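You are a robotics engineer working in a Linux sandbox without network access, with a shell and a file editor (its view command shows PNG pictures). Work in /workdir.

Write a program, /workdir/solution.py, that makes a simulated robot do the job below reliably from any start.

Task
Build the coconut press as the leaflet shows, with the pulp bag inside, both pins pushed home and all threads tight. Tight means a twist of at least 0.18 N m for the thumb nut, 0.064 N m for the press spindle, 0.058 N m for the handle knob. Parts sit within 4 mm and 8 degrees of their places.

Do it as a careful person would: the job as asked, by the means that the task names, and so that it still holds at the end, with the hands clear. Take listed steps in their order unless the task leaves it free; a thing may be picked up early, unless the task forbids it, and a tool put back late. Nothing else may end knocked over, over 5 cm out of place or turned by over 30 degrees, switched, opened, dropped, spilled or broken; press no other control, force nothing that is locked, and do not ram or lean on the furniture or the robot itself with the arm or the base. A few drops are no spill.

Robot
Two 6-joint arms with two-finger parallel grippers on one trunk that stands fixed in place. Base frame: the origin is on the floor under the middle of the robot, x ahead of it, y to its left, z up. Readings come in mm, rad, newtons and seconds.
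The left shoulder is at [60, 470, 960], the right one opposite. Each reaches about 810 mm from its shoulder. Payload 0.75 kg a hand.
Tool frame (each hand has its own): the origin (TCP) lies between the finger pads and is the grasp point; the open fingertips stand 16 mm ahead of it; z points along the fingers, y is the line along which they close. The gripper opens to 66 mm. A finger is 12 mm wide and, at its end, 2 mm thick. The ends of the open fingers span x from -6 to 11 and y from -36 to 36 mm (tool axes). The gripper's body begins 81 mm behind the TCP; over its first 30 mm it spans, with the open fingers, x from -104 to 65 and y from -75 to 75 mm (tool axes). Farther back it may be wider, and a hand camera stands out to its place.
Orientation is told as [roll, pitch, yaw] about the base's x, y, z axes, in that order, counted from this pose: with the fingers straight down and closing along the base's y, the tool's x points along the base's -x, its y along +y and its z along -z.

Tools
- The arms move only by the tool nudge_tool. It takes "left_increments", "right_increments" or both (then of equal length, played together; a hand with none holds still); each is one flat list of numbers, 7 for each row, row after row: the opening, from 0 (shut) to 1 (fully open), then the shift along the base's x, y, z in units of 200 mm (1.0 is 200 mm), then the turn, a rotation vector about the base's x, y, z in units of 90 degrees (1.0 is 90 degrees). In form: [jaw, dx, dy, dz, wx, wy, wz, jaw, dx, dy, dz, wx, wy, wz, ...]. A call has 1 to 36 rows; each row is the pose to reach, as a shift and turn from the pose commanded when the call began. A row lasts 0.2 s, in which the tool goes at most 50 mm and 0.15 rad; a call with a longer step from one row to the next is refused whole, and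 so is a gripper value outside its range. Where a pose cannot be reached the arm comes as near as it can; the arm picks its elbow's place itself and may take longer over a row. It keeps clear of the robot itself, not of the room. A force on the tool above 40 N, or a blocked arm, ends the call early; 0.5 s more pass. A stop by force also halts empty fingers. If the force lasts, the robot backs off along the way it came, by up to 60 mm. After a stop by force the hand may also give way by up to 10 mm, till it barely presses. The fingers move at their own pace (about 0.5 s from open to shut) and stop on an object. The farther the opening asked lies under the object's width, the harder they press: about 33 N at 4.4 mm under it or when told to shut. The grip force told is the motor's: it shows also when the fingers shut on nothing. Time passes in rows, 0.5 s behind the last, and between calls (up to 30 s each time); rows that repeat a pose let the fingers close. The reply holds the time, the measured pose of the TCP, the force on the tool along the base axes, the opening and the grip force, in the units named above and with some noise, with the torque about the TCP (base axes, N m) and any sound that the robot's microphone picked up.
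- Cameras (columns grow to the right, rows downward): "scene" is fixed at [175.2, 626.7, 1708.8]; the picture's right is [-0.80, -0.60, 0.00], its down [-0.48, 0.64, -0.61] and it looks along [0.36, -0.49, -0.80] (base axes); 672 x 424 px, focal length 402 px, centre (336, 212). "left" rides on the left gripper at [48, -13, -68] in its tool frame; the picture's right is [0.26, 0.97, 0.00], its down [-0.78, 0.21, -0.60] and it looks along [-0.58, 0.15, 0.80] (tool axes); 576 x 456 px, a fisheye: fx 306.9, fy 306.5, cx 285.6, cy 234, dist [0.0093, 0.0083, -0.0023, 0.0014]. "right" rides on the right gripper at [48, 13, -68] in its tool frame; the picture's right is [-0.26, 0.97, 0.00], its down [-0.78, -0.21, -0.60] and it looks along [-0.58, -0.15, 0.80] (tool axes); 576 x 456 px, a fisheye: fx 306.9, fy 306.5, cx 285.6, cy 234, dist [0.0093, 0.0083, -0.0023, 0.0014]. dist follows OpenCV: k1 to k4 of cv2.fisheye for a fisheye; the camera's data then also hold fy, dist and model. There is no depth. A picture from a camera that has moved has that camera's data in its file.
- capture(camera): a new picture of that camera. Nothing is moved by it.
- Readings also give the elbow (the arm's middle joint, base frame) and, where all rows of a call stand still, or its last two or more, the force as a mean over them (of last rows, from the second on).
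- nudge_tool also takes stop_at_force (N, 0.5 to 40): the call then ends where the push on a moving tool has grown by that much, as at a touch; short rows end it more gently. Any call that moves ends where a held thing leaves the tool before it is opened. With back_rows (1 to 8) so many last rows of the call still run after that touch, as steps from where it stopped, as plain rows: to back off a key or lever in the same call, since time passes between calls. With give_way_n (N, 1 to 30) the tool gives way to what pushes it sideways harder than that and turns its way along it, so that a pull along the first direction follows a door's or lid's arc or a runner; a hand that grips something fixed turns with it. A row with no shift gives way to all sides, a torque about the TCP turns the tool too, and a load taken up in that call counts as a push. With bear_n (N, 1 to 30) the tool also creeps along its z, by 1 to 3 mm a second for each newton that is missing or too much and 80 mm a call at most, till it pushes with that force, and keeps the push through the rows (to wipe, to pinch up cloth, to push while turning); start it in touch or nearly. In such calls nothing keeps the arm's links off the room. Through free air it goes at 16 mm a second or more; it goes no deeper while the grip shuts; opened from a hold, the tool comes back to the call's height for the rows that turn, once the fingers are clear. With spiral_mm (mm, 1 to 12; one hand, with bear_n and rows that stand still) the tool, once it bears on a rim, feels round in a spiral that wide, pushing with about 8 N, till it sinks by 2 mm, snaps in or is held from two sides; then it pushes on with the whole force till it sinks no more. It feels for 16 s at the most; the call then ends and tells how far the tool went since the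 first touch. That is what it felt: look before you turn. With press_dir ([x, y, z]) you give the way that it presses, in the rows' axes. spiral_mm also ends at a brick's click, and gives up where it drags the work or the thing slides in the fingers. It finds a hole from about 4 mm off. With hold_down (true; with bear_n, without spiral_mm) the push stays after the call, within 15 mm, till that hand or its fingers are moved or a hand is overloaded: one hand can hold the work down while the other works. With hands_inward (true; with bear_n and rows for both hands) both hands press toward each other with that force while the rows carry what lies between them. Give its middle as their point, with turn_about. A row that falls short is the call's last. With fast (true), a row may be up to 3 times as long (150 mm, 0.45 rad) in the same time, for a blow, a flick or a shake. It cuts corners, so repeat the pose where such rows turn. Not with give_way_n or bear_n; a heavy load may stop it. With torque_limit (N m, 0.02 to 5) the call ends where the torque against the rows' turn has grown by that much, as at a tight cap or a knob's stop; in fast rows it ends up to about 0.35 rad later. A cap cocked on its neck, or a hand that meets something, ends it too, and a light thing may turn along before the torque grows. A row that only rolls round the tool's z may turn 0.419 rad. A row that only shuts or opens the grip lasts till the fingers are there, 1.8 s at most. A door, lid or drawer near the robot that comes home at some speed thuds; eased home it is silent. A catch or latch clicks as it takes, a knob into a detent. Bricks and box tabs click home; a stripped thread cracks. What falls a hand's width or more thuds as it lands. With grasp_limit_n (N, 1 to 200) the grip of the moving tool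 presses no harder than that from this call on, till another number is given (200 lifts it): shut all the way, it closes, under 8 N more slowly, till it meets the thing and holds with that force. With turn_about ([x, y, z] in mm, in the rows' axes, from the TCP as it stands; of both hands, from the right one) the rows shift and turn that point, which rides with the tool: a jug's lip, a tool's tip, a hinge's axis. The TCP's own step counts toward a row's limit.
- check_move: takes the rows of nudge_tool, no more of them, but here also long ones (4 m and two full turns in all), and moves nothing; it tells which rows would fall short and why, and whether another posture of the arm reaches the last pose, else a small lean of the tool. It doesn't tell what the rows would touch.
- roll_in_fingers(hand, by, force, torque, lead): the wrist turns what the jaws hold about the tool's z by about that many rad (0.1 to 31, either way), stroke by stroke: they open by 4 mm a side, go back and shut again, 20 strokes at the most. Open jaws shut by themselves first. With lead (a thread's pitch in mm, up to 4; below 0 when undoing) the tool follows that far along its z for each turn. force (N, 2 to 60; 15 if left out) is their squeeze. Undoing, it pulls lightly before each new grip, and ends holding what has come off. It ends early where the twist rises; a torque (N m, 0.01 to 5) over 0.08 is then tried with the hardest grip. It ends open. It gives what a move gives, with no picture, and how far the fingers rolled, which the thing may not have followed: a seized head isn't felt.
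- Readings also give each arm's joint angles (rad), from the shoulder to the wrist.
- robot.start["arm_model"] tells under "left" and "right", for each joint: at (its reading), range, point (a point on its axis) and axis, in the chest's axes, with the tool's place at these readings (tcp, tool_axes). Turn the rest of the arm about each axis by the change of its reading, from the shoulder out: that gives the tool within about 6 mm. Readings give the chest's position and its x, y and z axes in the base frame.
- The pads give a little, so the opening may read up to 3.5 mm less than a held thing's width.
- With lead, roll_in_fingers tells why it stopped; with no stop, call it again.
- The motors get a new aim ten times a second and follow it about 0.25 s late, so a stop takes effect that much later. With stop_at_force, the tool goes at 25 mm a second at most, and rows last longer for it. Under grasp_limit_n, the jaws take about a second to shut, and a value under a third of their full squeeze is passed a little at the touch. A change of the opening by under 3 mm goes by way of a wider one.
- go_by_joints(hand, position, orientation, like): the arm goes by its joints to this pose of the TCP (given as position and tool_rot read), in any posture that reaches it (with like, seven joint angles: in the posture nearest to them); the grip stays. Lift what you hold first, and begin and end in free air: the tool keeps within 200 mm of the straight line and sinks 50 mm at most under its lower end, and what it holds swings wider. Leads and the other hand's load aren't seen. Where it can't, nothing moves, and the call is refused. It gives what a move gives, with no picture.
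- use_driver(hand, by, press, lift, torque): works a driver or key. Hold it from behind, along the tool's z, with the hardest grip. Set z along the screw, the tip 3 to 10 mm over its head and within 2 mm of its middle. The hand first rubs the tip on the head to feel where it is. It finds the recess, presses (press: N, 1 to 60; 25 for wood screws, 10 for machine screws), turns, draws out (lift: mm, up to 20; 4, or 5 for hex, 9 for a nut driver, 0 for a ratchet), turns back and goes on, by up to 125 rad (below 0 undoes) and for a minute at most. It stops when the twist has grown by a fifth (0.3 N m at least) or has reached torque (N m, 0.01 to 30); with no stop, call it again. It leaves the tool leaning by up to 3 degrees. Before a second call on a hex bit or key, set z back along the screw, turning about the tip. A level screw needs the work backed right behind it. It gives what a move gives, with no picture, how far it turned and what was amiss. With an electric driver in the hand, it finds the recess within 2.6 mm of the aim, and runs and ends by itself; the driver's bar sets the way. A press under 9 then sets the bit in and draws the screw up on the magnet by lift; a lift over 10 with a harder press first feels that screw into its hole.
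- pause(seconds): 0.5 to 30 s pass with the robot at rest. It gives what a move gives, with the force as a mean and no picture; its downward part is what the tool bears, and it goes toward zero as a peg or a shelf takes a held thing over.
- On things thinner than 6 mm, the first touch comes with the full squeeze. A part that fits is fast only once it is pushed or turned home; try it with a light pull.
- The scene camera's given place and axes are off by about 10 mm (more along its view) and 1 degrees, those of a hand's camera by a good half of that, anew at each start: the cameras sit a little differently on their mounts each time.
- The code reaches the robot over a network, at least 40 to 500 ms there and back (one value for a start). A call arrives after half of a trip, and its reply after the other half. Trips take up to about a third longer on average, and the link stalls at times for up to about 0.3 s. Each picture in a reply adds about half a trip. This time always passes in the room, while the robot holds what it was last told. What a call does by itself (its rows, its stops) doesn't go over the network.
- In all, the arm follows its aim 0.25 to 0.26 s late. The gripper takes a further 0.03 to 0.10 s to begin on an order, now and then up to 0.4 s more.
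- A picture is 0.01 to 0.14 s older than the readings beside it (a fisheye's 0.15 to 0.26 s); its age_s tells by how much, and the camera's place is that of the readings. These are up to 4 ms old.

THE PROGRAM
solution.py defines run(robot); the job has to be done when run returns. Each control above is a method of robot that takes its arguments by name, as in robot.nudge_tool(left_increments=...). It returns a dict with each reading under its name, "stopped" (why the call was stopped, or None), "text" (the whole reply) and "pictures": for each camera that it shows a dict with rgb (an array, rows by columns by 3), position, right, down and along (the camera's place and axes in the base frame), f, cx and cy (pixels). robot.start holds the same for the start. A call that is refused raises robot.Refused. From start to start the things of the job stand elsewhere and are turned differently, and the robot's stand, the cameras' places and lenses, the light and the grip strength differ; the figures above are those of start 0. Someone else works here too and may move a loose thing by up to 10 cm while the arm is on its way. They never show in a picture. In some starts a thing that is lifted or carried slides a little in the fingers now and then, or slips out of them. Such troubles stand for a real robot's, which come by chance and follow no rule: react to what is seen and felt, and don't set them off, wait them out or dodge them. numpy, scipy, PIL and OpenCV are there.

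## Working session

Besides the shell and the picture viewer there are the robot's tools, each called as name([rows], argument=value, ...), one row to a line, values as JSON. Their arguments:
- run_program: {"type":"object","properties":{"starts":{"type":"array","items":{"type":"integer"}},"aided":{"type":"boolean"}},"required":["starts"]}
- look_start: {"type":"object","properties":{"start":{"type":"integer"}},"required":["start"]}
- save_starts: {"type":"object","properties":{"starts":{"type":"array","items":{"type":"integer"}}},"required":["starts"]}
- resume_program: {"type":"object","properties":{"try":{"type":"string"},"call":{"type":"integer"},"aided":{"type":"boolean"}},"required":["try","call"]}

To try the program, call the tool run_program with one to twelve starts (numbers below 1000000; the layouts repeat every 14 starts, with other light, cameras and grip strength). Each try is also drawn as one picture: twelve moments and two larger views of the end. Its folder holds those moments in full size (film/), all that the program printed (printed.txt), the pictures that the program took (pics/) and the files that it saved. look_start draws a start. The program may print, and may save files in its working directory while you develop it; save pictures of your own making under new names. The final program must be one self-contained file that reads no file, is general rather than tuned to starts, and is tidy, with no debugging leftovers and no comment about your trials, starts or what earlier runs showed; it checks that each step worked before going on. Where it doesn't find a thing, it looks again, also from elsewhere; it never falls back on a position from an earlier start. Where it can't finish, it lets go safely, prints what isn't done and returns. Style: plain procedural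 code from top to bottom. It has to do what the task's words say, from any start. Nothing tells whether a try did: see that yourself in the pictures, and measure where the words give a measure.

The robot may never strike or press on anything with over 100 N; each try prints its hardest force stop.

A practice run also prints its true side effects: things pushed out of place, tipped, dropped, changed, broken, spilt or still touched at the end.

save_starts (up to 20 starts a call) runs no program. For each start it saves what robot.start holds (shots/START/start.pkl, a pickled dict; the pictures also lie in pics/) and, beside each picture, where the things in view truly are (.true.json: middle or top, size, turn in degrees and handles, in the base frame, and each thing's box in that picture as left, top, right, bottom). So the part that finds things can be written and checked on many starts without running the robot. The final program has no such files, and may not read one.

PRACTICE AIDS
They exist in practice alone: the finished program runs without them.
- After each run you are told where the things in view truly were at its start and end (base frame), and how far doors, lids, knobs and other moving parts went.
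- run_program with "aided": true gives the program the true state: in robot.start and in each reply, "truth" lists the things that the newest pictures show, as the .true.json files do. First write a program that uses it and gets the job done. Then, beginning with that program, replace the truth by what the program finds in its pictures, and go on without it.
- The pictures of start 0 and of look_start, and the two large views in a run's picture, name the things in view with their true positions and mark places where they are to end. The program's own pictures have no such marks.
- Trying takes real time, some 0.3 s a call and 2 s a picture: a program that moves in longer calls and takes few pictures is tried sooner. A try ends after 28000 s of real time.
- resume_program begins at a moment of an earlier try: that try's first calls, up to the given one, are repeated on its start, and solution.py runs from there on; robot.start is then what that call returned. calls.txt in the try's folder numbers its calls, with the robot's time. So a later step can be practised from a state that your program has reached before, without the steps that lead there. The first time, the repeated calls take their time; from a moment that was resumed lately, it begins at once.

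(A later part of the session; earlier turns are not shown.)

```bash
cd /workdir; cat src/g_hold.py
```

```text
# ---------------------------------------------------------------- choosing a grasp, and taking hold

BACK_OFF = 45.
ROUND, TWOFOLD, ONE_WAY = np.arange(0, 360, 15), (0, 180), (0,)
STEEP, ANY_TILT = np.arange(-45, 46, 5), np.arange(-70, 71, 5)


def hold(point, heading, width, cost=0., lean=0):
    """point: where the fingertips' lowest corner goes. lean: how far the fingers close off level. In degrees."""
    return shift(point) @ turn(2, heading * DEG) @ turn(0, lean * DEG), width, cost


def rim(radius, z, wall, angles=(90,), cost=0.):
    return [hold((radius * np.cos(a * DEG), radius * np.sin(a * DEG), z), a + way, wall, cost)
            for a in angles for way in (-90, 90)]


# For each kind: the turns that leave it alike, the tilts of the tool, the squeeze in N, and the holds.
HOLDS = {
    'base': (ONE_WAY, STEEP, 200, [hold((*c, 32), a, 30) for c in SOCKETS for a in (0, 90, 180, 270)]),
    'column': (TWOFOLD, np.arange(-100, 101, 10), 200,
               [hold((0, 0, z), a, 14, abs(z - 70) / 60) for z in (52, 70, 90, 110, 122) for a in (0, 90)]),
    'pin': (ROUND, np.r_[-140:-19:5, 20:141:5], 200, [hold((0, 0, z), 0, 16, abs(z - 44) / 15) for z in (35, 44, 49)]),
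    'cup': (ROUND, ANY_TILT, 15, [hold((0, 0, 16), 0, 53)] + rim(26, 16, 1.5, cost=1.5)),
    'sieve': (ROUND, ANY_TILT, 15, [hold((0, 0, 11), 0, 56.2)] + rim(26.5, 12, 3.2, cost=1)),
    'pan': (ONE_WAY, STEEP, 200, rim(57.4, 8, 1.8, range(-45, 226, 15))),
    'dish': (ROUND, STEEP, 200, rim(51.75, 15, 1.5)),
    'barrel': (ROUND, STEEP, 200, rim(46.45, 52, 1.7)),
    'bag': (ROUND, ANY_TILT, 200, [hold((0, 0, 42), 0, 16)]),
    'disc': (ROUND, ANY_TILT, 200, [hold((0, 0, 22), 0, 32)]),
    'bar': (TWOFOLD, ANY_TILT, 200, [hold((x, 0, 2.5 + 0.3 * abs(lean)), 0, 30, (x / 25) ** 2 + abs(lean) / 4, lean)
                                     for x in range(-45, 46, 15) for lean in (-15, -8, 0, 8, 15)]),
    'washer': (ROUND, ANY_TILT, 20, [hold((0, 0, 0.7), 0, 21.6)]),
    'nut': (ROUND, np.arange(-90, 91, 5), 20, [hold((0, 0, 2), 0, 27.4)]),
    'spindle': (ROUND, np.arange(-130, 131, 5), 200,
                [hold((0, 0, 47), 0, 26.2), hold((0, 0, 52), 0, 26.2, 0.5), hold((0, 0, 22), 0, 13.8, 1.5)]),
    'handle': (TWOFOLD, ANY_TILT, 200, [hold((0, 0, 1.5), 0, 23.4)] + [
        hold((x, 0, 1.5 + 0.2 * abs(lean)), 0, 14, abs(x) / 50 + abs(lean) / 4, lean)
        for x in (-45, -25, 25, 45) for lean in (-15, 0, 15)]),
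    'knob': (ROUND, np.arange(-145, 146, 5), 20, [hold((0, 0, 3), 0, 24), hold((0, 0, -0.5), 0, 24, 2)]),
}


def grasps(name):
    """Tool poses in the part's frame, by like turn and by grasp, with each grasp's width and cost."""
    kind = name.split()[0]
    turns, tilts, _, holds = HOLDS[kind]
    places, widths, costs = zip(*holds)
    tilts = tilts * DEG
    rise = np.outer((16 - PAD[2]) * np.abs(np.cos(tilts)) + 5 * np.abs(np.sin(tilts)), UP)
    poses = np.vstack([place @ tool_pose(rise, 0, tilts) @ shift(-PAD) for place in places])
    slant = {'pin': 0.7 * (tilts < 0), 'column': 1.5 * np.cos(tilts - 0.1) ** 4}.get(kind, np.minimum(2.5 * tilts ** 2, 4))
    return turn(2, np.multiply(turns, DEG))[:, None] @ poses, np.repeat(widths, len(tilts)), np.add.outer(costs, slant).ravel()


def gape(width):
    return min(width + 13, FULL_OPEN)


def backed(T, far, upward=True):
    """Tool poses drawn back, and up in the plane between the fingers."""
    way = upward * (UP - T[..., :3, 1] * T[..., 2:3, 1]) - T[..., :3, 2]
    return shift(far * way / (norm(way, axis=-1, keepdims=True) + 1e-9)) @ T


def approach(h, T, far):
    """Poses on the way to a grasp: straight along the fingers in the air, steeply down where the arm cannot go back."""
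    steep = np.isinf(strain(h, backed(T, BACK_OFF)))[..., None]
    return backed(T, far, 0 if held(OTHER[h]) else 1 + 7 * steep)


def grasp_costs(h, name, T, lift, watch=None):
    """The cost of each grasp for coming to the part at that pose, and for moving it from there by lift."""
    poses, widths, _ = grasps(name)
    costs, part = np.zeros(poses.shape[:2]), PART[name]
    PART[name] = dict(part, T=T, holder=None, lost=False)
    for width in set(widths):
        tools = (T @ poses[:, widths == width]).reshape(-1, 4, 4)
        cost = effort(h, tools, width + 7)
        coming = [(0.5, approach(h, tools, far), gape(width), ()) for far in (12, BACK_OFF)]
        going = [(share, shift(part_way * lift) @ tools, width, (name,)) for share, part_way in ((0.3, 0.5), (0.5, 1))]
        for share, U, opening, skip in coming + going:
            fine = np.isfinite(cost)
            cost[fine] += share * effort(h, U[fine], opening, skip)
        if watch:
            cost[fine] += blindness(h, shift(0.8 * lift) @ tools[fine], watch)
        costs[:, widths == width] = cost.reshape(len(poses), -1)
    PART[name] = part
    return costs


def goal_costs(h, name, goals, lift, watch):
    """The cost of each grasp at the best of the goals. A part gripped aslant may roll flat between the pads."""
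    places = np.array([place for place, _, _ in HOLDS[name.split()[0]][3]])
    level = np.argmin(norm(places[:, None] - places, axis=(2, 3)) + 1000 * np.abs(places[:, 2, 1]), axis=1)
    costs = np.min([grasp_costs(h, name, goal, lift, watch).min(0) for goal in goals], axis=0).reshape(len(places), -1)
    return np.maximum(costs, costs[level]).ravel()


def reach_for(h, name, grasp, width, tolerance=1.):
    """Bring the open fingers round the part, looking at it on the way."""
    set_jaw(h, max(gape(width), 40))
    expected = pose(name) @ grasp
    travel(h, approach(h, expected, BACK_OFF))
    for far in (BACK_OFF, 17):
        if far < BACK_OFF:
            set_jaw(h, gape(width))
            glide(h, approach(h, pose(name) @ grasp, far))
        if not spot(sight(h), name, far / 25, far / 10) and far == BACK_OFF:
            PART['base']['doubt'], PART[name]['doubt'] = PART[name]['built'], not PART[name]['holder']
            raise Failed('the %s is not where it was' % name)
        if norm(at(pose(name) @ grasp, PAD) - at(expected, PAD)) > 12:
            raise Failed('the %s has moved' % name)
    T = pose(name) @ grasp
    glide(h, T, 5)
    trim(h, T, PAD, tolerance)


def grip(h, name, grasp, width):
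    """Shut the fingers on the part, which settles between them."""
    off = twist_between(np.eye(4), inv(tool(h) @ shift(PAD)) @ pose(name) @ grasp @ shift(PAD)) * (1, 0, 1, 0, 1, 0)
    set_jaw(h, 0, HOLDS[name.split()[0]][2])
    note('grip', name, ARM[h]['width'], width, off[:3])  #DEV
    if not -4.5 < ARM[h]['width'] - width < (7 if width < 5 else 3):
        let_go(h, width)
        PART[name]['doubt'] = True
        raise Failed('the fingers missed the %s' % name)
    put(name, twisted(shift(PAD), off) @ shift(-PAD) @ inv(grasp), (0.3, 0.3, 0.3, 0, 0, 0), h)
    loosen(name, np.array([0.7, 1.3 * (width < 5), 0.7, 0.02, 0.03, 0.02]) + abs(grasp[2, 1]) * np.array([6, 6, 6, 0.6, 0, 0.5]), PAD)
    PART[name].update(width=min(ARM[h]['width'], width), built=False)


def lose(name):
    put(name, pose(name), LOOSE)
    PART[name].update(lost=True, doubt=True)
    raise Failed('the %s slipped out of the fingers' % name)


def has_swung(pic, name):
    """Whether a squat part has swung between the pads; its hold is then corrected. Its own hand sees only a full swing."""
    h = PART[name]['holder']
    if name.split()[0] not in ('nut', 'knob'):
        return False
    if pic['hand'] == h:
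        poses = shift((4, 0, 12)) @ turn(1, (-np.pi / 2, np.pi / 2)) @ shift(-7.5 * UP)
        spread, margin, least = LOOSE, 0.08, 0.78
    else:
        poses = shift(PAD) @ turn(1, np.array([-66, -44, -22, 22, 44, 66]) * DEG) @ shift(-PAD) @ PART[name]['T']
        spread, margin, least = np.array([2, 1.5, 2, 0.02, 0.12, 0.02]), 0.2, 0.66
    root = np.kron(np.eye(2), tool(h)[:3, :3]) * spread
    near = [T for T in poses if T[:3, 2] @ PART[name]['T'][:3, 2] > -0.3]
    match, _, T = ranked([fit([pic], name, tool(h) @ T, root @ root.T)[::-1] for T in near])[0]
    if match < max(measure(pic, name)[0] + margin, least):
        return False
    note('SWIVEL', name, match)  #DEV
    put(name, inv(tool(h)) @ T, LOOSE / 3, h)
    return True


def is_held(pic, name):
    """Feel for the part in the fingers and look at it: it may have slid or swung."""
    if ARM[pic['hand']]['width'] < PART[name]['width'] - 4:
        return False
    has_swung(pic, name)
    return spot(pic, name, 1.5, 4) or spot(pic, name, 7)


def check_hold(h):
    """Make sure that the hand still has its part. Gives the picture."""
    name, pic = held(h), sight(h)
    if not is_held(pic, name) and ARM[h]['width'] < max(PART[name]['width'] - 4, 3):
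        lose(name)
    return pic


def let_go(h, width, far=BACK_OFF):
    """Open the fingers and draw them back."""
    if held(h):
        put(held(h), pose(held(h)), LOOSE * (0.5, 0.5, 0.5, 0.3, 0.3, 0.3))
    T = tool(h)
    slacken('base', 0.7 * (norm((T - pose('base'))[:2, 3]) < 150))
    set_jaw(h, width + 8)
    glide(h, approach(h, T, 18), 5)
    set_jaw(h, max(gape(width), 30))
    glide(h, approach(h, T, far))


def jog_boards(point, mm):
    """The boards are light: work at that point may shift them by about so much."""
    for name in ('rack', 'board'):
        loosen(name, mm * FLAT * (distance(apply(inv(pose(name)), point[None]), shape_of(name)['solids']) < 60))


def pick(h, name, grasp, width):
    """Take a part and lift it clear; a pin is shaken first, as its slot may cling to it."""
    park(OTHER[h])
    reach_for(h, name, grasp, width)
    PART[name]['origin'] = pose(name)
    grip(h, name, grasp, width)
    T, (aside, along, _) = tool(h), misfit(name) if PART[name]['tries'] else (np.inf,) * 3
    way = seats(name)[0][:3, 2] * max(FITS[name.split()[0]][0] + 18 - along, 15) if aside < 8 else 43 * UP
    jog_boards(T[:3, 3], 2.5 if name.split()[0] in ('column', 'pin', 'bar', 'handle') else 0.3)
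    if name.startswith('pin') and aside > 8:
        shaft, shares = at(pose(name), 20 * UP), np.linspace(0, 1, 13)
        glide(h, shift(9 * UP) @ T, 4, True)
        shake = shift(shaft + np.outer(9 + 3 * shares, UP)) @ turn(2, 0.08 * np.sin(2 * np.pi * shares)) @ shift(-shaft) @ T
        send(h, np.vstack([joints(h), inverse(h, shake[np.isfinite(strain(h, shake))])[0]]))
    for far in np.linspace(0, norm(way), 4 if name.startswith('column') or aside < 8 else 2)[1:]:
        glide(h, shift(far * way / norm(way)) @ T, 6, True)
    if not is_held(sight(h), name) and (name != 'bag' or ARM[h]['width'] < 6):
        glide(h, shift(5 * way / norm(way)) @ T, 6, True)
        lose(name)


def best_grasp(name, start, goals, lift, watch=None):
    """The cheapest hand and grasp to take the part from start to one of the goals: cost, hand, grasp and width."""
    poses, widths, own = grasps(name)
    options = []
    for h in HANDS:
        cost = grasp_costs(h, name, start, 45 * UP) + own
        if np.isfinite(cost).any():
            cost = cost + goal_costs(h, name, goals, lift, watch)
        i, k = np.unravel_index(cost.argmin(), cost.shape)
        options.append((cost[i, k], h, poses[i, k], widths[k]))
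    note('grasp', name, [(o[1], round(float(o[0]), 1), round(np.arccos(-o[2][2, 2]) / DEG)) for o in options])  #DEV
    return min(options, key=lambda option: option[0])


def free_spots(name, keep_out=(), rest=np.eye(4)):
    """Poses on level ground with room for the part and the fingers, where both hands reach them or the nearer one does."""
    spots, form = np.dstack([MAP, ground(MAP)])[::2, ::2], shape_of(name)
    floor, half = spots[..., 2].copy(), int(form['radius'] / CELL / 2) + 4
    room = 3 * np.minimum(spots[..., 0] - RIG['front'] - 4, 550 - np.abs(spots[..., 1] - RIG['wall'] - 630))
    for other, T in [(n, pose(n)) for n, part in PART.items() if n != name and not part['lost']] + list(keep_out):
        solids = shape_of(other)['solids'][other in ('rack', 'board'):]
        room = np.minimum(room, distance(apply(inv(T), spots), solids - (0, 0, 0, 0, 0, 80, 0)))
    far = [norm(spots - SHOULDER[h], axis=-1) for h in (nearer_hand(name), OTHER[nearer_hand(name)])]
    both, one = np.maximum(*far), np.abs(far[0] - 440)
    yaws, out = np.unique(np.arange(0, 180, 30) * (form['turns'] if rest[2, 2] > 0.99 else 2)), []
    for lie in turn(2, yaws * DEG) @ rest:
        patch = np.zeros((2 * half + 1,) * 2, np.uint8)
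        cv2.fillConvexPoly(patch, np.int32(surround(name, lie, 7)[:, 1::-1] / CELL / 2 + half + 0.5), 1)
        gap = cv2.erode(room, patch) * (cv2.dilate(floor, patch) == cv2.erode(floor, patch))
        cost = np.where(gap > 5, 4 * np.maximum(28 - gap, 0), np.inf)
        for aim in [both, one] + [both, both, both, one] * (len(yaws) == 1):
            if np.isfinite(cost.min()):
                best = spots.reshape(-1, 3)[np.argmin(cost + aim)]
                cost[norm(spots - best, axis=-1) < 45] = np.inf
                out.append(shift(best) @ lie)
    return out


def nearer_hand(name):
    return PART[name]['holder'] or min(HANDS, key=lambda h: norm(pose(name)[:3, 3] - SHOULDER[h]))


def is_upside_down(name):
    return name == 'knob' and pose(name)[2, 2] < -0.5


def lay_down(h, places=()):
    """Lay what the hand holds on a given or free place, else where it came from; a small part may be let go aslant."""
    name = held(h)
    size = shape_of(name)['radius']
    rest = rests_of(name, True)[-1 if size > 30 or is_upside_down(name) else 0]
    places = np.reshape((places or free_spots(name, (), rest)) + [PART[name]['origin']], (-1, 1, 1, 4, 4))
    turns, slants = turn(2, DEG * np.array(HOLDS[name.split()[0]][0]))[:, None], np.linspace(-1, 1, 7)
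    swivels = shift(PAD) @ turn(1, slants * min(20 / size, 0.8)) @ shift(-PAD)
    tools = (shift(np.outer(1 + 6 * np.abs(slants), UP)) @ places @ turns @ inv(PART[name]['T']) @ swivels).reshape(-1, 4, 4)
    cost = effort(h, tools, ARM[h]['width'] + 8, (name,)) + strain(h, shift(30 * UP) @ tools)
    cost += np.resize(6 * np.abs(slants), len(cost))
    cost[-len(cost) // len(places):] += 25
    if not np.isfinite(cost).any():
        raise Failed('there is no place to lay down the %s' % name)
    note('LAY', name, cost.min(), tools[cost.argmin()][:3, 3])  #DEV
    park(OTHER[h])
    travel(h, shift(30 * UP) @ tools[cost.argmin()])
    glide(h, tools[cost.argmin()], 5, True)
    let_go(h, ARM[h]['width'] + 1)
    PART[name]['doubt'] = True


def plan_hand_over(name, goals, lift, watch):
    """A grasp for each hand, and a pose in the air at which the part goes from the one to the other."""
    poses, widths, own = grasps(name)
    meetings = np.tile(np.eye(4), (900, 1, 1))
    meetings[:, :3, :3] = Rotation.random(900, random_state=1).as_matrix()
    meetings = shift((330, 0, 1020)) @ meetings @ shift(-at(poses, PAD).mean((0, 1)))
    behind = np.hstack([at(poses[0], (3, 0, z)) for z in (9, -20)])
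    behind[:, [0, 3]] *= len(poses) < 3
    crowding = 4 * np.exp(-norm(behind[:, None] - behind, axis=-1) / 30)
    best = (np.inf,)
    for h in HANDS:
        first = grasp_costs(h, name, pose(name), 45 * UP) + own
        second = goal_costs(OTHER[h], name, goals, lift, watch) + own
        pairs = first.min(0)[:, None] + second
        for k, m in zip(*np.unravel_index(np.argsort(pairs + crowding, axis=None)[:500], pairs.shape)):
            if pairs[k, m] + 1.5 >= best[0]:
                continue
            giving = poses[first[:, k].argmin(), k]
            gaps = np.min([gap_between(hand_balls(h, backed(giving, a, False)[None], widths[k] + 8),
                                       hand_balls(OTHER[h], backed(poses[:, m], b, False), gape(widths[m]) + b / 3))
                           for a, b in ((0, 0), (25, 0), (0, 20), (0, BACK_OFF))], axis=0)
            for j in np.argsort(-gaps)[:min(np.sum(gaps > 3), 3)]:
                both = (h, giving), (OTHER[h], poses[j, m])
                cost = pairs[k, m] + 4 * np.exp(-gaps[j] / 7) + sum(
                    strain(hand, backed(meetings @ grasp, far, False)) / 2 + 0.2 * (1 + (meetings @ grasp)[:, 2, 2]) ** 2
                    for hand, grasp in both for far in (0, BACK_OFF))
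                for i in np.argsort(cost)[:5]:
                    arms = [balls(hand, inverse(hand, meetings[i:i + 1] @ grasp)[0], 30) for hand, grasp in both]
                    if cost[i] < best[0] and min(gaps_to_room(*arm, (name,)).min() for arm in arms) > 25 and gap_between(*arms) > -3:
                        best = cost[i], h, giving, widths[k], meetings[i], poses[j, m], widths[m]
                        note('  meet', cost[i], gaps[j], at(giving, PAD), giving[:3, 2], at(poses[j, m], PAD), poses[j, m][:3, 2])  #DEV
    return best


def hand_over(name, h, giving, first_width, meeting, taking, width):
    pick(h, name, giving, first_width)
    travel(h, meeting @ inv(PART[name]['T']))
    check_hold(h)
    reach_for(OTHER[h], name, taking, width)
    grip(OTHER[h], name, taking, width)
    let_go(h, first_width)
    park(h)
    check_hold(OTHER[h])
```

```bash
cd /workdir; cat src/h_fit.py; cat dev/sh.py; cd dev; python sh.py 036_start134 336 617 s134 8; ls ../runs/036_start128/pics | tail -3
```

```text
# ---------------------------------------------------------------- putting parts in their places

# For each kind: how far it goes into its place, by how many degrees it may be rocked there, and the parts that guide it.
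FITS = {'column': (39, 3, ['base']), 'pin': (35.5, 4, ['base', 'column #']), 'cup': (3, 4, ['base']),
        'sieve': (10, 4, ['base', 'cup']), 'pan': (8, 4, ['base']), 'dish': (15, 3, ['base', 'pan']),
        'barrel': (23, 3, ['base', 'dish']), 'bag': (68, 4, ['barrel']), 'disc': (29, 6, ['barrel']),
        'bar': (40, 1, ['column 1', 'column 2']), 'washer': (22, 12, ['column #']), 'nut': (16, 12, ['column #']),
        'spindle': (22, 8, ['bar']), 'handle': (24, 10, ['spindle']), 'knob': (11, 12, ['spindle', 'handle'])}
HAS_PLAY = ('cup', 'sieve', 'pan', 'dish', 'barrel', 'bag', 'disc')
# These may swing between the pads unseen, so they are gripped anew after two failures.
SWIVELLING = ('pin', 'washer', 'nut', 'knob')
# For each threaded kind: its pitch, its number of turns, the squeeze in N for tightening it, and the twist in N m that it gets.
THREADS = {'nut': (1.25, 6, 32, 0.28), 'spindle': (4, 4, 19, 0.14), 'knob': (1, 6, 19, 0.13)}


def look(pic, name, guides, *steps):
    """Correct a held part and its guides by a picture. Tells whether the place for it was seen."""
    if name.startswith('pin') and pic['hand'] != PART[name]['holder'] and measure(pic, name)[0] < 0.56:
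        spot(pic, name, 0.5, 2, 5, 9)
    elif not spot(pic, name, 0.5) and name in HAS_PLAY + ('bar',):
        spot(pic, name, 2.5)
    return any([pic['base']] + [spot(pic, guide, *steps[:1 if guide.startswith('column') else 2])
                                for guide in guides if guide != 'base'])


def check_swing(h, before):
    """A plan for a held part is void once that has swung far from the hold that it had before."""
    if PART[held(h)]['T'][:3, 2] @ before[:3, 2] < np.cos(14 * DEG):
        raise Failed('the %s swung in the fingers' % held(h))


def hover(h, find_goals, depth, guides, watched=False, to_turn=False):
    """Hold the part just outside its place, lined up by pictures of it and of the guides. Gives the goal."""
    name = held(h)
    before, turns = PART[name]['T'], turn(2, DEG * np.array(HOLDS[name.split()[0]][0]))

    def tools(height):
        return (np.array(find_goals())[:, None] @ turns @ shift(height * UP) @ inv(PART[name]['T'])).reshape(-1, 4, 4)

    cost = sum(effort(h, T, ARM[h]['width'] + 6, (name,), 7) for T in (tools(1), tools(depth + 14), backed(tools(0), 20)))
    cost += blindness(h, tools(depth + 10), 'base') * ('base' in guides)
    spare = REACH - inverse(h, tools(depth + 9))[1]
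    needed = 9 if name in ('bar', 'handle') and guides and PART[name]['tries'] < 3 else 0
    if not np.any(np.isfinite(cost) & (spare > needed)):
        lay_down(h)
        raise Failed('the %s could not be put in as it was held' % name)
    cost += np.exp((14 - spare) / 4)
    k = widest_arc(cost)[1] if to_turn else cost.argmin()
    park(OTHER[h])
    travel(h, tools(depth + (20 if strain(h, tools(depth + 20)[k]) < 2 else 14))[k])
    seen = look(check_hold(h), name, guides, 1, 3) or not guides
    glide(h, tools(depth + 9)[k], 5)
    place, way = at(find_goals()[0], 0.7 * depth * UP), (tools(0)[k] - tool(h))[:3, 3]
    views = side_views(OTHER[h], place, guides + [name], way) if watched or not seen else []
    for view in views:
        travel(OTHER[h], view)
        pic = sight(OTHER[h])
        has_swung(pic, name)
        seen |= look(pic, name, guides, 0.5, 2)
    check_swing(h, before)
    if not seen:
        PART['base']['doubt'] = True
        raise Failed('the place for the %s was not seen' % name)
    eye = OTHER[h] if views else h
    if not views:
        look(sight(eye), name, guides, 0.5)
    glide(h, tools(depth + 4)[k], 5)
    for _ in range(bool(guides) + bool(views)):
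        look(sight(eye), name, guides, 0.2)
        trim(h, tools(depth + 3)[k], PART[name]['T'][:3, 3], 0.5, find_goals()[0][:3, 2])
        note('  lined', twist_between(tools(depth + 3)[k], tool(h)) / np.repeat([1, DEG], 3))  #DEV
    return tools(0)[k] @ PART[name]['T']


def offset(h, goal):
    """Where the held part is, in the frame of its goal."""
    return at(inv(goal), pose(held(h))[:3, 3])


def wiggle(h, goal, radius, level):
    """Rub the part round in a spiral and rock it about its axis, while leaning on it."""
    name, share = held(h), np.linspace(0, 1, 30)
    size = np.minimum(1.5 * share + 0.15, np.minimum(1, 6 * (1 - share)))
    path = np.c_[radius * size * np.cos(19 * share), radius * size * np.sin(19 * share), np.full(30, level)]
    rock = FITS[name.split()[0]][1] * DEG * np.sqrt(radius / 2.2) * np.sin(4 * np.pi * share)
    poses = goal @ shift(path) @ turn(2, rock) @ inv(PART[name]['T'])
    send(h, np.vstack([joints(h), inverse(h, poses[np.isfinite(strain(h, poses))])[0]]))


def slide_in(h, goal, push=4., slack=1.2, stride=7.):
    """Lower the held part along its axis till it is home. Where it sticks it is wiggled, and lifted for a new look."""
    def go_to(level):
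        glide(h, goal @ shift(level * UP) @ inv(PART[held(h)]['T']), 2.5, True)

    stuck, first_hold = 0, PART[held(h)]['T']
    while True:
        before = offset(h, goal)[2]
        aim = max(before - stride, -push)
        go_to(aim)
        after = offset(h, goal)[2]
        note('  slide', offset(h, goal), aim)  #DEV
        if after < slack and aim < -push / 2:
            return
        if before - after < 0.35 * (before - aim):
            stuck += 1
            if stuck > 4:
                raise Failed('the %s does not go in' % held(h))
            if stuck == 2:
                go_to(after + 4)
                check_hold(h)
                check_swing(h, first_hold)
                go_to(after + 3)
            wiggle(h, goal, 0.6 + 0.8 * stuck, after - push - stuck)
            note('  wiggled', offset(h, goal))  #DEV


def widest_arc(costs):
    """Among costs round a circle, the best run for a clockwise stroke: its worth, first index and number of steps."""
    worth = np.array([np.cumsum(1 - np.roll(costs[::-1], first + 1)[:21] / 4) for first in range(len(costs))])
    first, steps = np.unravel_index(worth.argmax(), worth.shape)
    return worth.max(), first, steps


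def swing(h, centre, grasp, start, end, drift):
    """Carry the tool from one angle to another round an upright axis that drifts from centre. Tells whether it got there."""
    shares = np.linspace(0, 1, int(abs(end - start) / 0.14) + 2)[1:]
    poses = shift(centre + np.outer(shares, drift)) @ turn(2, start + (end - start) * shares) @ grasp
    return send(h, inverse(h, poses)[0])


def best_stroke(name, heights):
    """The hand, grasp and angles that turn the standing part farthest at each of the heights."""
    poses, widths, own = grasps(name)
    options, part = [], PART[name]
    for h in HANDS:
        costs = []
        for height in heights:
            PART[name] = dict(part, T=shift((*part['T'][:2, 3], height)))
            tools = PART[name]['T'] @ poses
            costs.append(effort(h, tools.reshape(-1, 4, 4), gape(widths[0]), (name,)).reshape(poses.shape[:2])
                         + np.exp((inverse(h, tools)[1] - REACH + 16) / 3))
        for k, cost in enumerate(np.max(costs, axis=0).T):
            worth, first, steps = widest_arc(cost)
            options.append((worth - 2 * own[k], h, poses[0, k], widths[k], ROUND[first] * DEG, (ROUND[first] - ROUND[steps]) * DEG))
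    PART[name] = part
    return max(options, key=lambda option: option[0])[1:]


def start_thread(h, goal):
    """Slide the held part onto its thread and give it a first turn."""
    name = held(h)
    pitch, turns = THREADS[name.split()[0]][:2]
    goal, grasp, start = shift(pitch * turns * UP) @ goal, inv(PART[name]['T']), yaw_of(goal)
    tools = goal @ turn(2, -ROUND * DEG) @ grasp
    free = np.isfinite(effort(h, tools, ARM[h]['width'] + 8, (name,), 7)) & (inverse(h, tools)[1] < REACH - 5)
    angle = ROUND[np.clip(np.argmin(np.r_[free, False]) - 2, 1, 12)] * DEG
    slide_in(h, goal, 4, 2.5)
    swing(h, pose(name)[:3, 3] - 3 * UP, inv(PART[name]['T']), start, start - angle, -UP)
    PART[name]['slack'] = 2 * np.pi * (turns - 0.03) - angle
    note('  started', offset(h, goal), np.argmin(free), twist_on(h))  #DEV


def twist_on(h):
    """The twist against a clockwise turn about the upright, as the last joint feels it with little friction."""
    return forward(h, ARM[h]['read'])[:3, 2] @ RIG['reply'][h + '_moment'] / tool(h)[2, 2]


def stroke(h, name, grasp, start, end, slack):
    """Grip the part and turn it: lightly through the slack, else in short steps. Gives the angle and whether it is tight."""
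    pitch, _, squeeze, wanted = THREADS[name.split()[0]]
    centre, angle, twists = pose(name)[:3, 3], start, [0, 0]
    if slack > 0.3:
        squeeze, end = 16, max(end, start - slack)
    set_jaw(h, 0, squeeze)
    while ARM[h]['width'] > 15 and angle > end + 0.02 and min(twists[-2:]) < wanted:
        step = min(0.06 if twists[-1] > 0.6 * wanted else max(slack, 0.2), angle - end)
        drop = pitch * step / (2 * np.pi)
        free = swing(h, centre - 1.5 * UP, grasp, angle, angle - step, -drop * UP)
        centre, angle = centre - drop * UP, angle - step
        twists.append(twist_on(h))
        off = twist_between(shift(centre) @ turn(2, angle) @ grasp, tool(h))
        note('    step', step, twists[-1], off[:3], off[5] / DEG, ARM[h]['width'])  #DEV
        if not free or norm(off[:2]) > 3.5:
            angle += off[5]
            break
    return angle, min(twists[-2:]) >= wanted

import sys,os,cv2,json,numpy as np
run,a,b,out=sys.argv[1],int(sys.argv[2]),int(sys.argv[3]),sys.argv[4];step=int(sys.argv[5]) if sys.argv[5:] else 1
d=f'/workdir/runs/{run}/pics/';F=sorted((int(f.split('_')[0]),f) for f in os.listdir(d) if f.endswith('png'))
F=[f for n,f in F if a<=n<=b][::step][:20];I=[]
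W=5 if len(F)>12 else 4 if len(F)>6 else 3;w=1500//W
for f in F:
    im=cv2.resize(cv2.imread(d+f)[:400],(w,w*400//576),interpolation=cv2.INTER_AREA);j=json.load(open(d+f[:-3]+'json'))
    cv2.putText(im,f[:-4]+' %d %d %d'%tuple(j['position']),(2,14),0,.45,(255,0,255),1);I.append(im)
I+=[I[0]*0]*(-len(I)%W)
cv2.imwrite(f'/workdir/pics/{out}.png',np.vstack([np.hstack(I[i:i+W]) for i in range(0,len(I),W)]))
996_right.png
999_left.json
999_left.png
```

View /workdir/pics/s134.png

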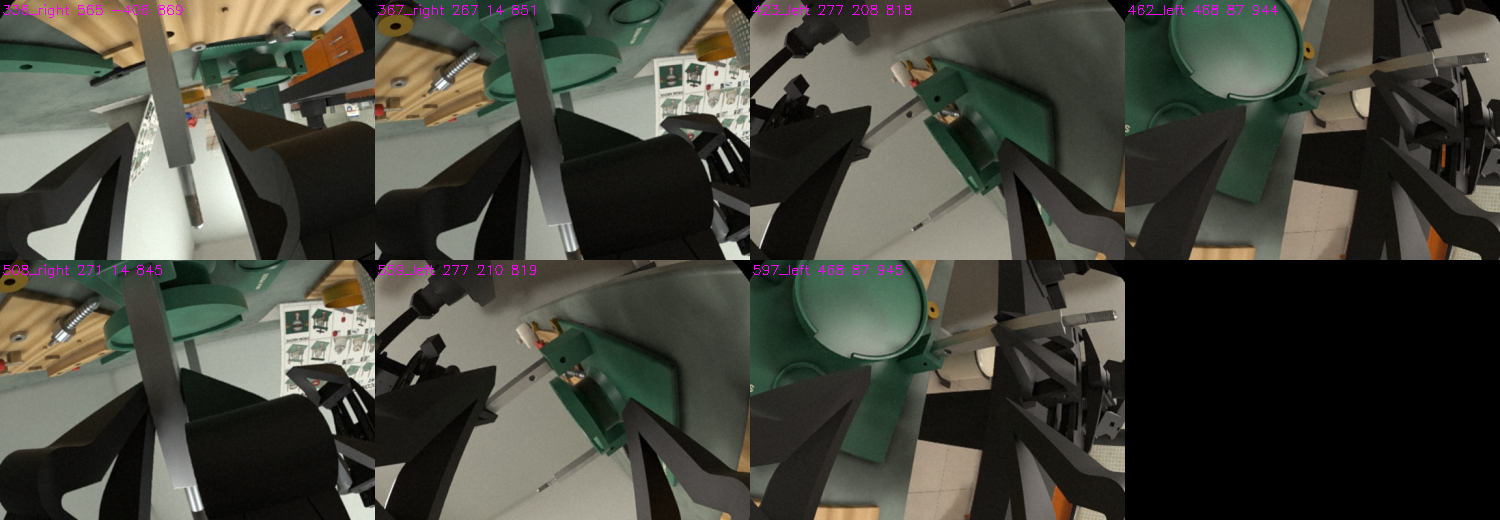

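```bash
cd /workdir/dev; ls ../runs/036_start128/pics | grep png | sort -n | tail -12; N=$(ls ../runs/036_start128/pics | grep png | sort -n | tail -1 | cut -d_ -f1); python sh.py 036_start128 $((N-60)) $N s128 1; python sh.py 036_start135 590 700 s135 2; ls ../runs/036_start128 ../runs/036_start128/film; cat /workdir/src/e_move.py | head -130
```

```text
1683_left.png
1685_left.png
1689_left.png
1701_left.png
1702_right.png
1705_left.png
1708_left.png
1712_right.png
1715_left.png
1717_left.png
1719_left.png
1721_left.png
../runs/036_start128:
calls.txt
film
film.png
pics
printed.txt
solution.py

../runs/036_start128/film:
00_0s.png
01_78s.png
02_149s.png
03_353s.png
04_566s.png
05_966s.png
06_1192s.png
07_1641s.png
08_2021s.png
09_2768s.png
10_3231s.png
11_3666s.png

# ---------------------------------------------------------------- moving without bumping into things

FINGER_BALLS = np.array([(x, y, z, r) for xs, y, z, r in (
    ((-0.2, 3, 6.2), 1.5, 14.2, 1.8), ((-1.5, 3, 6.5), 3.2, 9, 3), ((-2.5, 6), 5.5, 1, 5), ((-5, 6), 9, -10, 7.5),
    ((-8, 7), 13, -22, 10), ((-12, 10), 15.5, -36, 11), ((-16, 0, 16), 18, -50, 12), ((-10, 10), 18, -64, 12))
    for x in xs])
HAND_BALLS = np.array([(0, y, -84, 24) for y in (-60, -30, 0, 30, 60)] + [
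    (51, 14, -79, 20), (30, 10, -97, 22), (-92, 0, -114, 35), (-60, 0, -114, 34), (-10, 0, -110, 39), (0, 0, -155, 38),
    (0, 0, -200, 42)])
TRUNK = [box(181, 700, 0, 841)] + [tube(0, 108, 0, 970, SHOULDER[h][:2]) for h in HANDS]


def hand_balls(h, T, opening):
    """Centres and radii of balls that cover the hand, for a stack of tool poses."""
    finger = FINGER_BALLS + (0, min(opening, FULL_OPEN) / 2, 0, 0)
    hand = np.vstack([finger, finger * (1, -1, 1, 1), HAND_BALLS * (1, SIDE[h], 1, 1)])
    return apply(T, hand[:, :3]), hand[:, 3]


def balls(h, q, opening):
    """The same for hand and forearm, for a stack of joint angles."""
    F = frames(h, q)
    hand, radii = hand_balls(h, F[6], opening)
    elbow, wrist = F[2][:, None, :3, 3], F[3][:, None, :3, 3]
    forearm = elbow + (wrist - elbow) * np.linspace(0, 0.85, 6)[:, None]
    return np.concatenate([hand, forearm], 1), np.r_[radii, np.full(6, 45)]


def balls_now(h):
    return balls(h, joints(h)[None], ARM[h]['width'])


def distance(points, solids):
    """Signed distance from points to the nearest of some solids."""
    nearest = np.full(points.shape[:-1], np.inf)
    for is_round, x, y, a, b, z0, z1 in solids:
        dx, dy = points[..., 0] - x, points[..., 1] - y
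        r = np.hypot(dx, dy)
        sides = [np.maximum(r - b, a - r) if a else r - b] if is_round else [np.abs(dx) - a, np.abs(dy) - b]
        gaps = np.array(sides + [np.maximum(points[..., 2] - z1, z0 - points[..., 2])])
        nearest = np.minimum(nearest, norm(np.maximum(gaps, 0), axis=0) + np.minimum(gaps.max(0), 0))
    return nearest


def held(h):
    return next((name for name, part in PART.items() if part['holder'] == h), None)


def free_hands():
    return [h for h in HANDS if not held(h)]


def gaps_to_room(points, radii, skip=()):
    """For each set of balls, its gap to the table, the wall, the trunk and every part that stands about."""
    gaps = [(gap - radii).min(1) for gap in (points[..., 2] - TABLE, points[..., 1] - RIG['wall'], distance(points, TRUNK))]
    for name, part in PART.items():
        if name not in skip and not part['lost']:
            local = apply(inv(pose(name)), points)
            gap = norm(local, axis=-1) - shape_of(name)['radius'] - radii
            near = gap < 30
            gap[near] = distance(local[near], shape_of(name)['solids']) - np.broadcast_to(radii, gap.shape)[near]
            gaps.append(gap.min(1))
    return np.array(gaps)


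def gap_between(one, other):
    (A, a), (B, b) = one, other
    square = (A * A).sum(-1)[..., None] + (B * B).sum(-1)[..., None, :] - 2 * A @ np.swapaxes(B, -1, -2)
    return (np.sqrt(np.maximum(square, 0)) - a[:, None] - b).min((-1, -2))


def clearance(h, q):
    """The least gap of the arm and its load to anything else, for a stack of joint angles."""
    points, radii = balls(h, q, ARM[h]['width'])
    load = held(h)
    if load:
        edges = shape_of(load)['edges'][::2]
        points = np.concatenate([points, apply(forward(h, q) @ PART[load]['T'], edges[:, :3])], 1)
        radii = np.r_[radii, np.abs(edges[:, 6])]
    return np.minimum(gaps_to_room(points, radii, (load,)).min(0), gap_between((points, radii), balls_now(OTHER[h])))


def strain(h, T):
    """How awkward tool poses are for the arm; infinite where it cannot take them."""
    q, far = inverse(h, T)
    margin = np.concatenate([np.minimum(q - JOINT_LOW, JOINT_HIGH - q) / 0.12, (REACH - far[..., None]) / 14], -1)
    nearness = np.exp(-np.maximum(margin, 0))
    return np.where(margin.min(-1) > 0, nearness.sum(-1) + 2.5 * nearness[..., -1] ** 3 + 0.03 * q[..., 3] ** 2, np.inf)


def within_reach(h, T):
    """The tool pose, leant toward the shoulder if the arm would be stretched too far."""
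    for _ in range(12):
        if inverse(h, T)[1] > REACH:
            axis = np.cross(T[:3, 2], T[:3, 3] - SHOULDER[h])
            T = twisted(T, np.r_[0, 0, 0, 0.02 * axis / norm(axis)])
    return T


def effort(h, T, opening, skip=(), overlap=2.):
    """The strain of a stack of tool poses, and a cost for coming near things."""
    cost = strain(h, T)
    fine = np.isfinite(cost)
    if fine.any():
        gaps = gaps_to_room(*balls(h, inverse(h, T[fine])[0], opening), skip)
        nearness = (np.exp(-np.maximum(gaps, 0) / 4) + 3 * np.maximum(-gaps, 0)).sum(0)
        cost[fine] += np.where(gaps.min(0) > -overlap, nearness, np.inf)
    return cost


def blindness(h, T, name, ease=8):
    """A cost for tool poses from which little of a part falls in the free part of the picture."""
    X = apply(inv(T @ camera_mount(h, np.zeros(6))) @ pose(name), shape_of(name)['edges'][::7, :3])
    across, down = np.abs(np.arctan2(X[..., 0], X[..., 2])), np.arctan2(X[..., 1], X[..., 2])
    return 5 * np.exp(-ease * np.mean((across < 0.9) & (down > -0.72) & (down < 0.35 * across - 0.1), axis=-1))


def find_route(h, start, end):
    """Joint angles to go through so as to keep clear; near its ends the way may be as tight as they are."""
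    ends = np.array([start, end])
    tips, gaps, random = forward(h, ends)[:, :3, 3], clearance(h, ends), RIG['random']

    def is_free(a, b, slope):
        q = np.linspace(a, b, int(np.abs((b - a) * (45, 45, 35, 20, 20, 12)).max()) + 3)
        needed = gaps - 1.5 + slope * norm(forward(h, q)[:, None, :3, 3] - tips, axis=-1)
        return np.all(clearance(h, q) > np.minimum(needed.min(1), 170 * slope))

    def raised(q, rise, scatter):
        T = forward(h, q)
```

```bash
cd /workdir/dev; ls ../runs/036_start134/pics | grep png | sort -n | awk -F_ '$1>=336 && $1<=430' | tr '\n' ' '; python sh.py 036_start134 343 400 s134 1; sed -n 345,400p ../runs/036_start134/calls.txt | cut -c1-160
```

```text
336_right.png 339_right.png 345_right.png 349_right.png 352_left.png 354_left.png 356_left.png 357_left.png 367_right.png 382_right.png 385_left.png 387_left.png 389_left.png 395_left.png 405_right.png 420_right.png 423_left.png 425_left.png 427_left.png 430_left.png 345 826.1 s nudge_tool
346 827.3 s nudge_tool
347 828.5 s nudge_tool
348 828.6 s capture
349 830.7 s nudge_tool
350 832.7 s nudge_tool
351 834.7 s nudge_tool
352 836.7 s nudge_tool
353 838.7 s nudge_tool
354 846.1 s nudge_tool
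355 848.1 s nudge_tool
356 849.9 s nudge_tool
357 850.0 s capture
358 852.0 s nudge_tool
359 859.4 s nudge_tool
360 861.4 s nudge_tool
361 868.8 s nudge_tool
362 870.8 s nudge_tool
363 878.2 s nudge_tool
364 880.2 s nudge_tool
365 883.4 s nudge_tool
366 885.8 s nudge_tool
367 886.6 s go_by_joints
368 891.6 s nudge_tool
369 892.4 s go_by_joints
370 894.2 s nudge_tool
371 894.2 s capture
372 896.2 s nudge_tool
373 902.4 s nudge_tool
374 902.5 s capture
375 910.3 s nudge_tool
376 910.4 s capture
377 912.3 s nudge_tool
378 912.4 s capture
379 913.7 s nudge_tool
380 914.9 s nudge_tool
381 914.9 s capture
382 917.0 s nudge_tool
383 919.0 s nudge_tool
384 921.0 s nudge_tool
385 923.0 s nudge_tool
386 925.0 s nudge_tool
387 932.4 s nudge_tool
388 934.4 s nudge_tool
389 936.2 s nudge_tool
390 936.3 s capture
391 938.2 s nudge_tool
392 945.6 s nudge_tool
393 947.6 s nudge_tool
394 955.0 s nudge_tool
395 957.0 s nudge_tool
396 964.4 s nudge_tool
397 966.4 s nudge_tool
398 969.6 s nudge_tool
399 972.0 s nudge_tool
400 972.8 s go_by_joints
```

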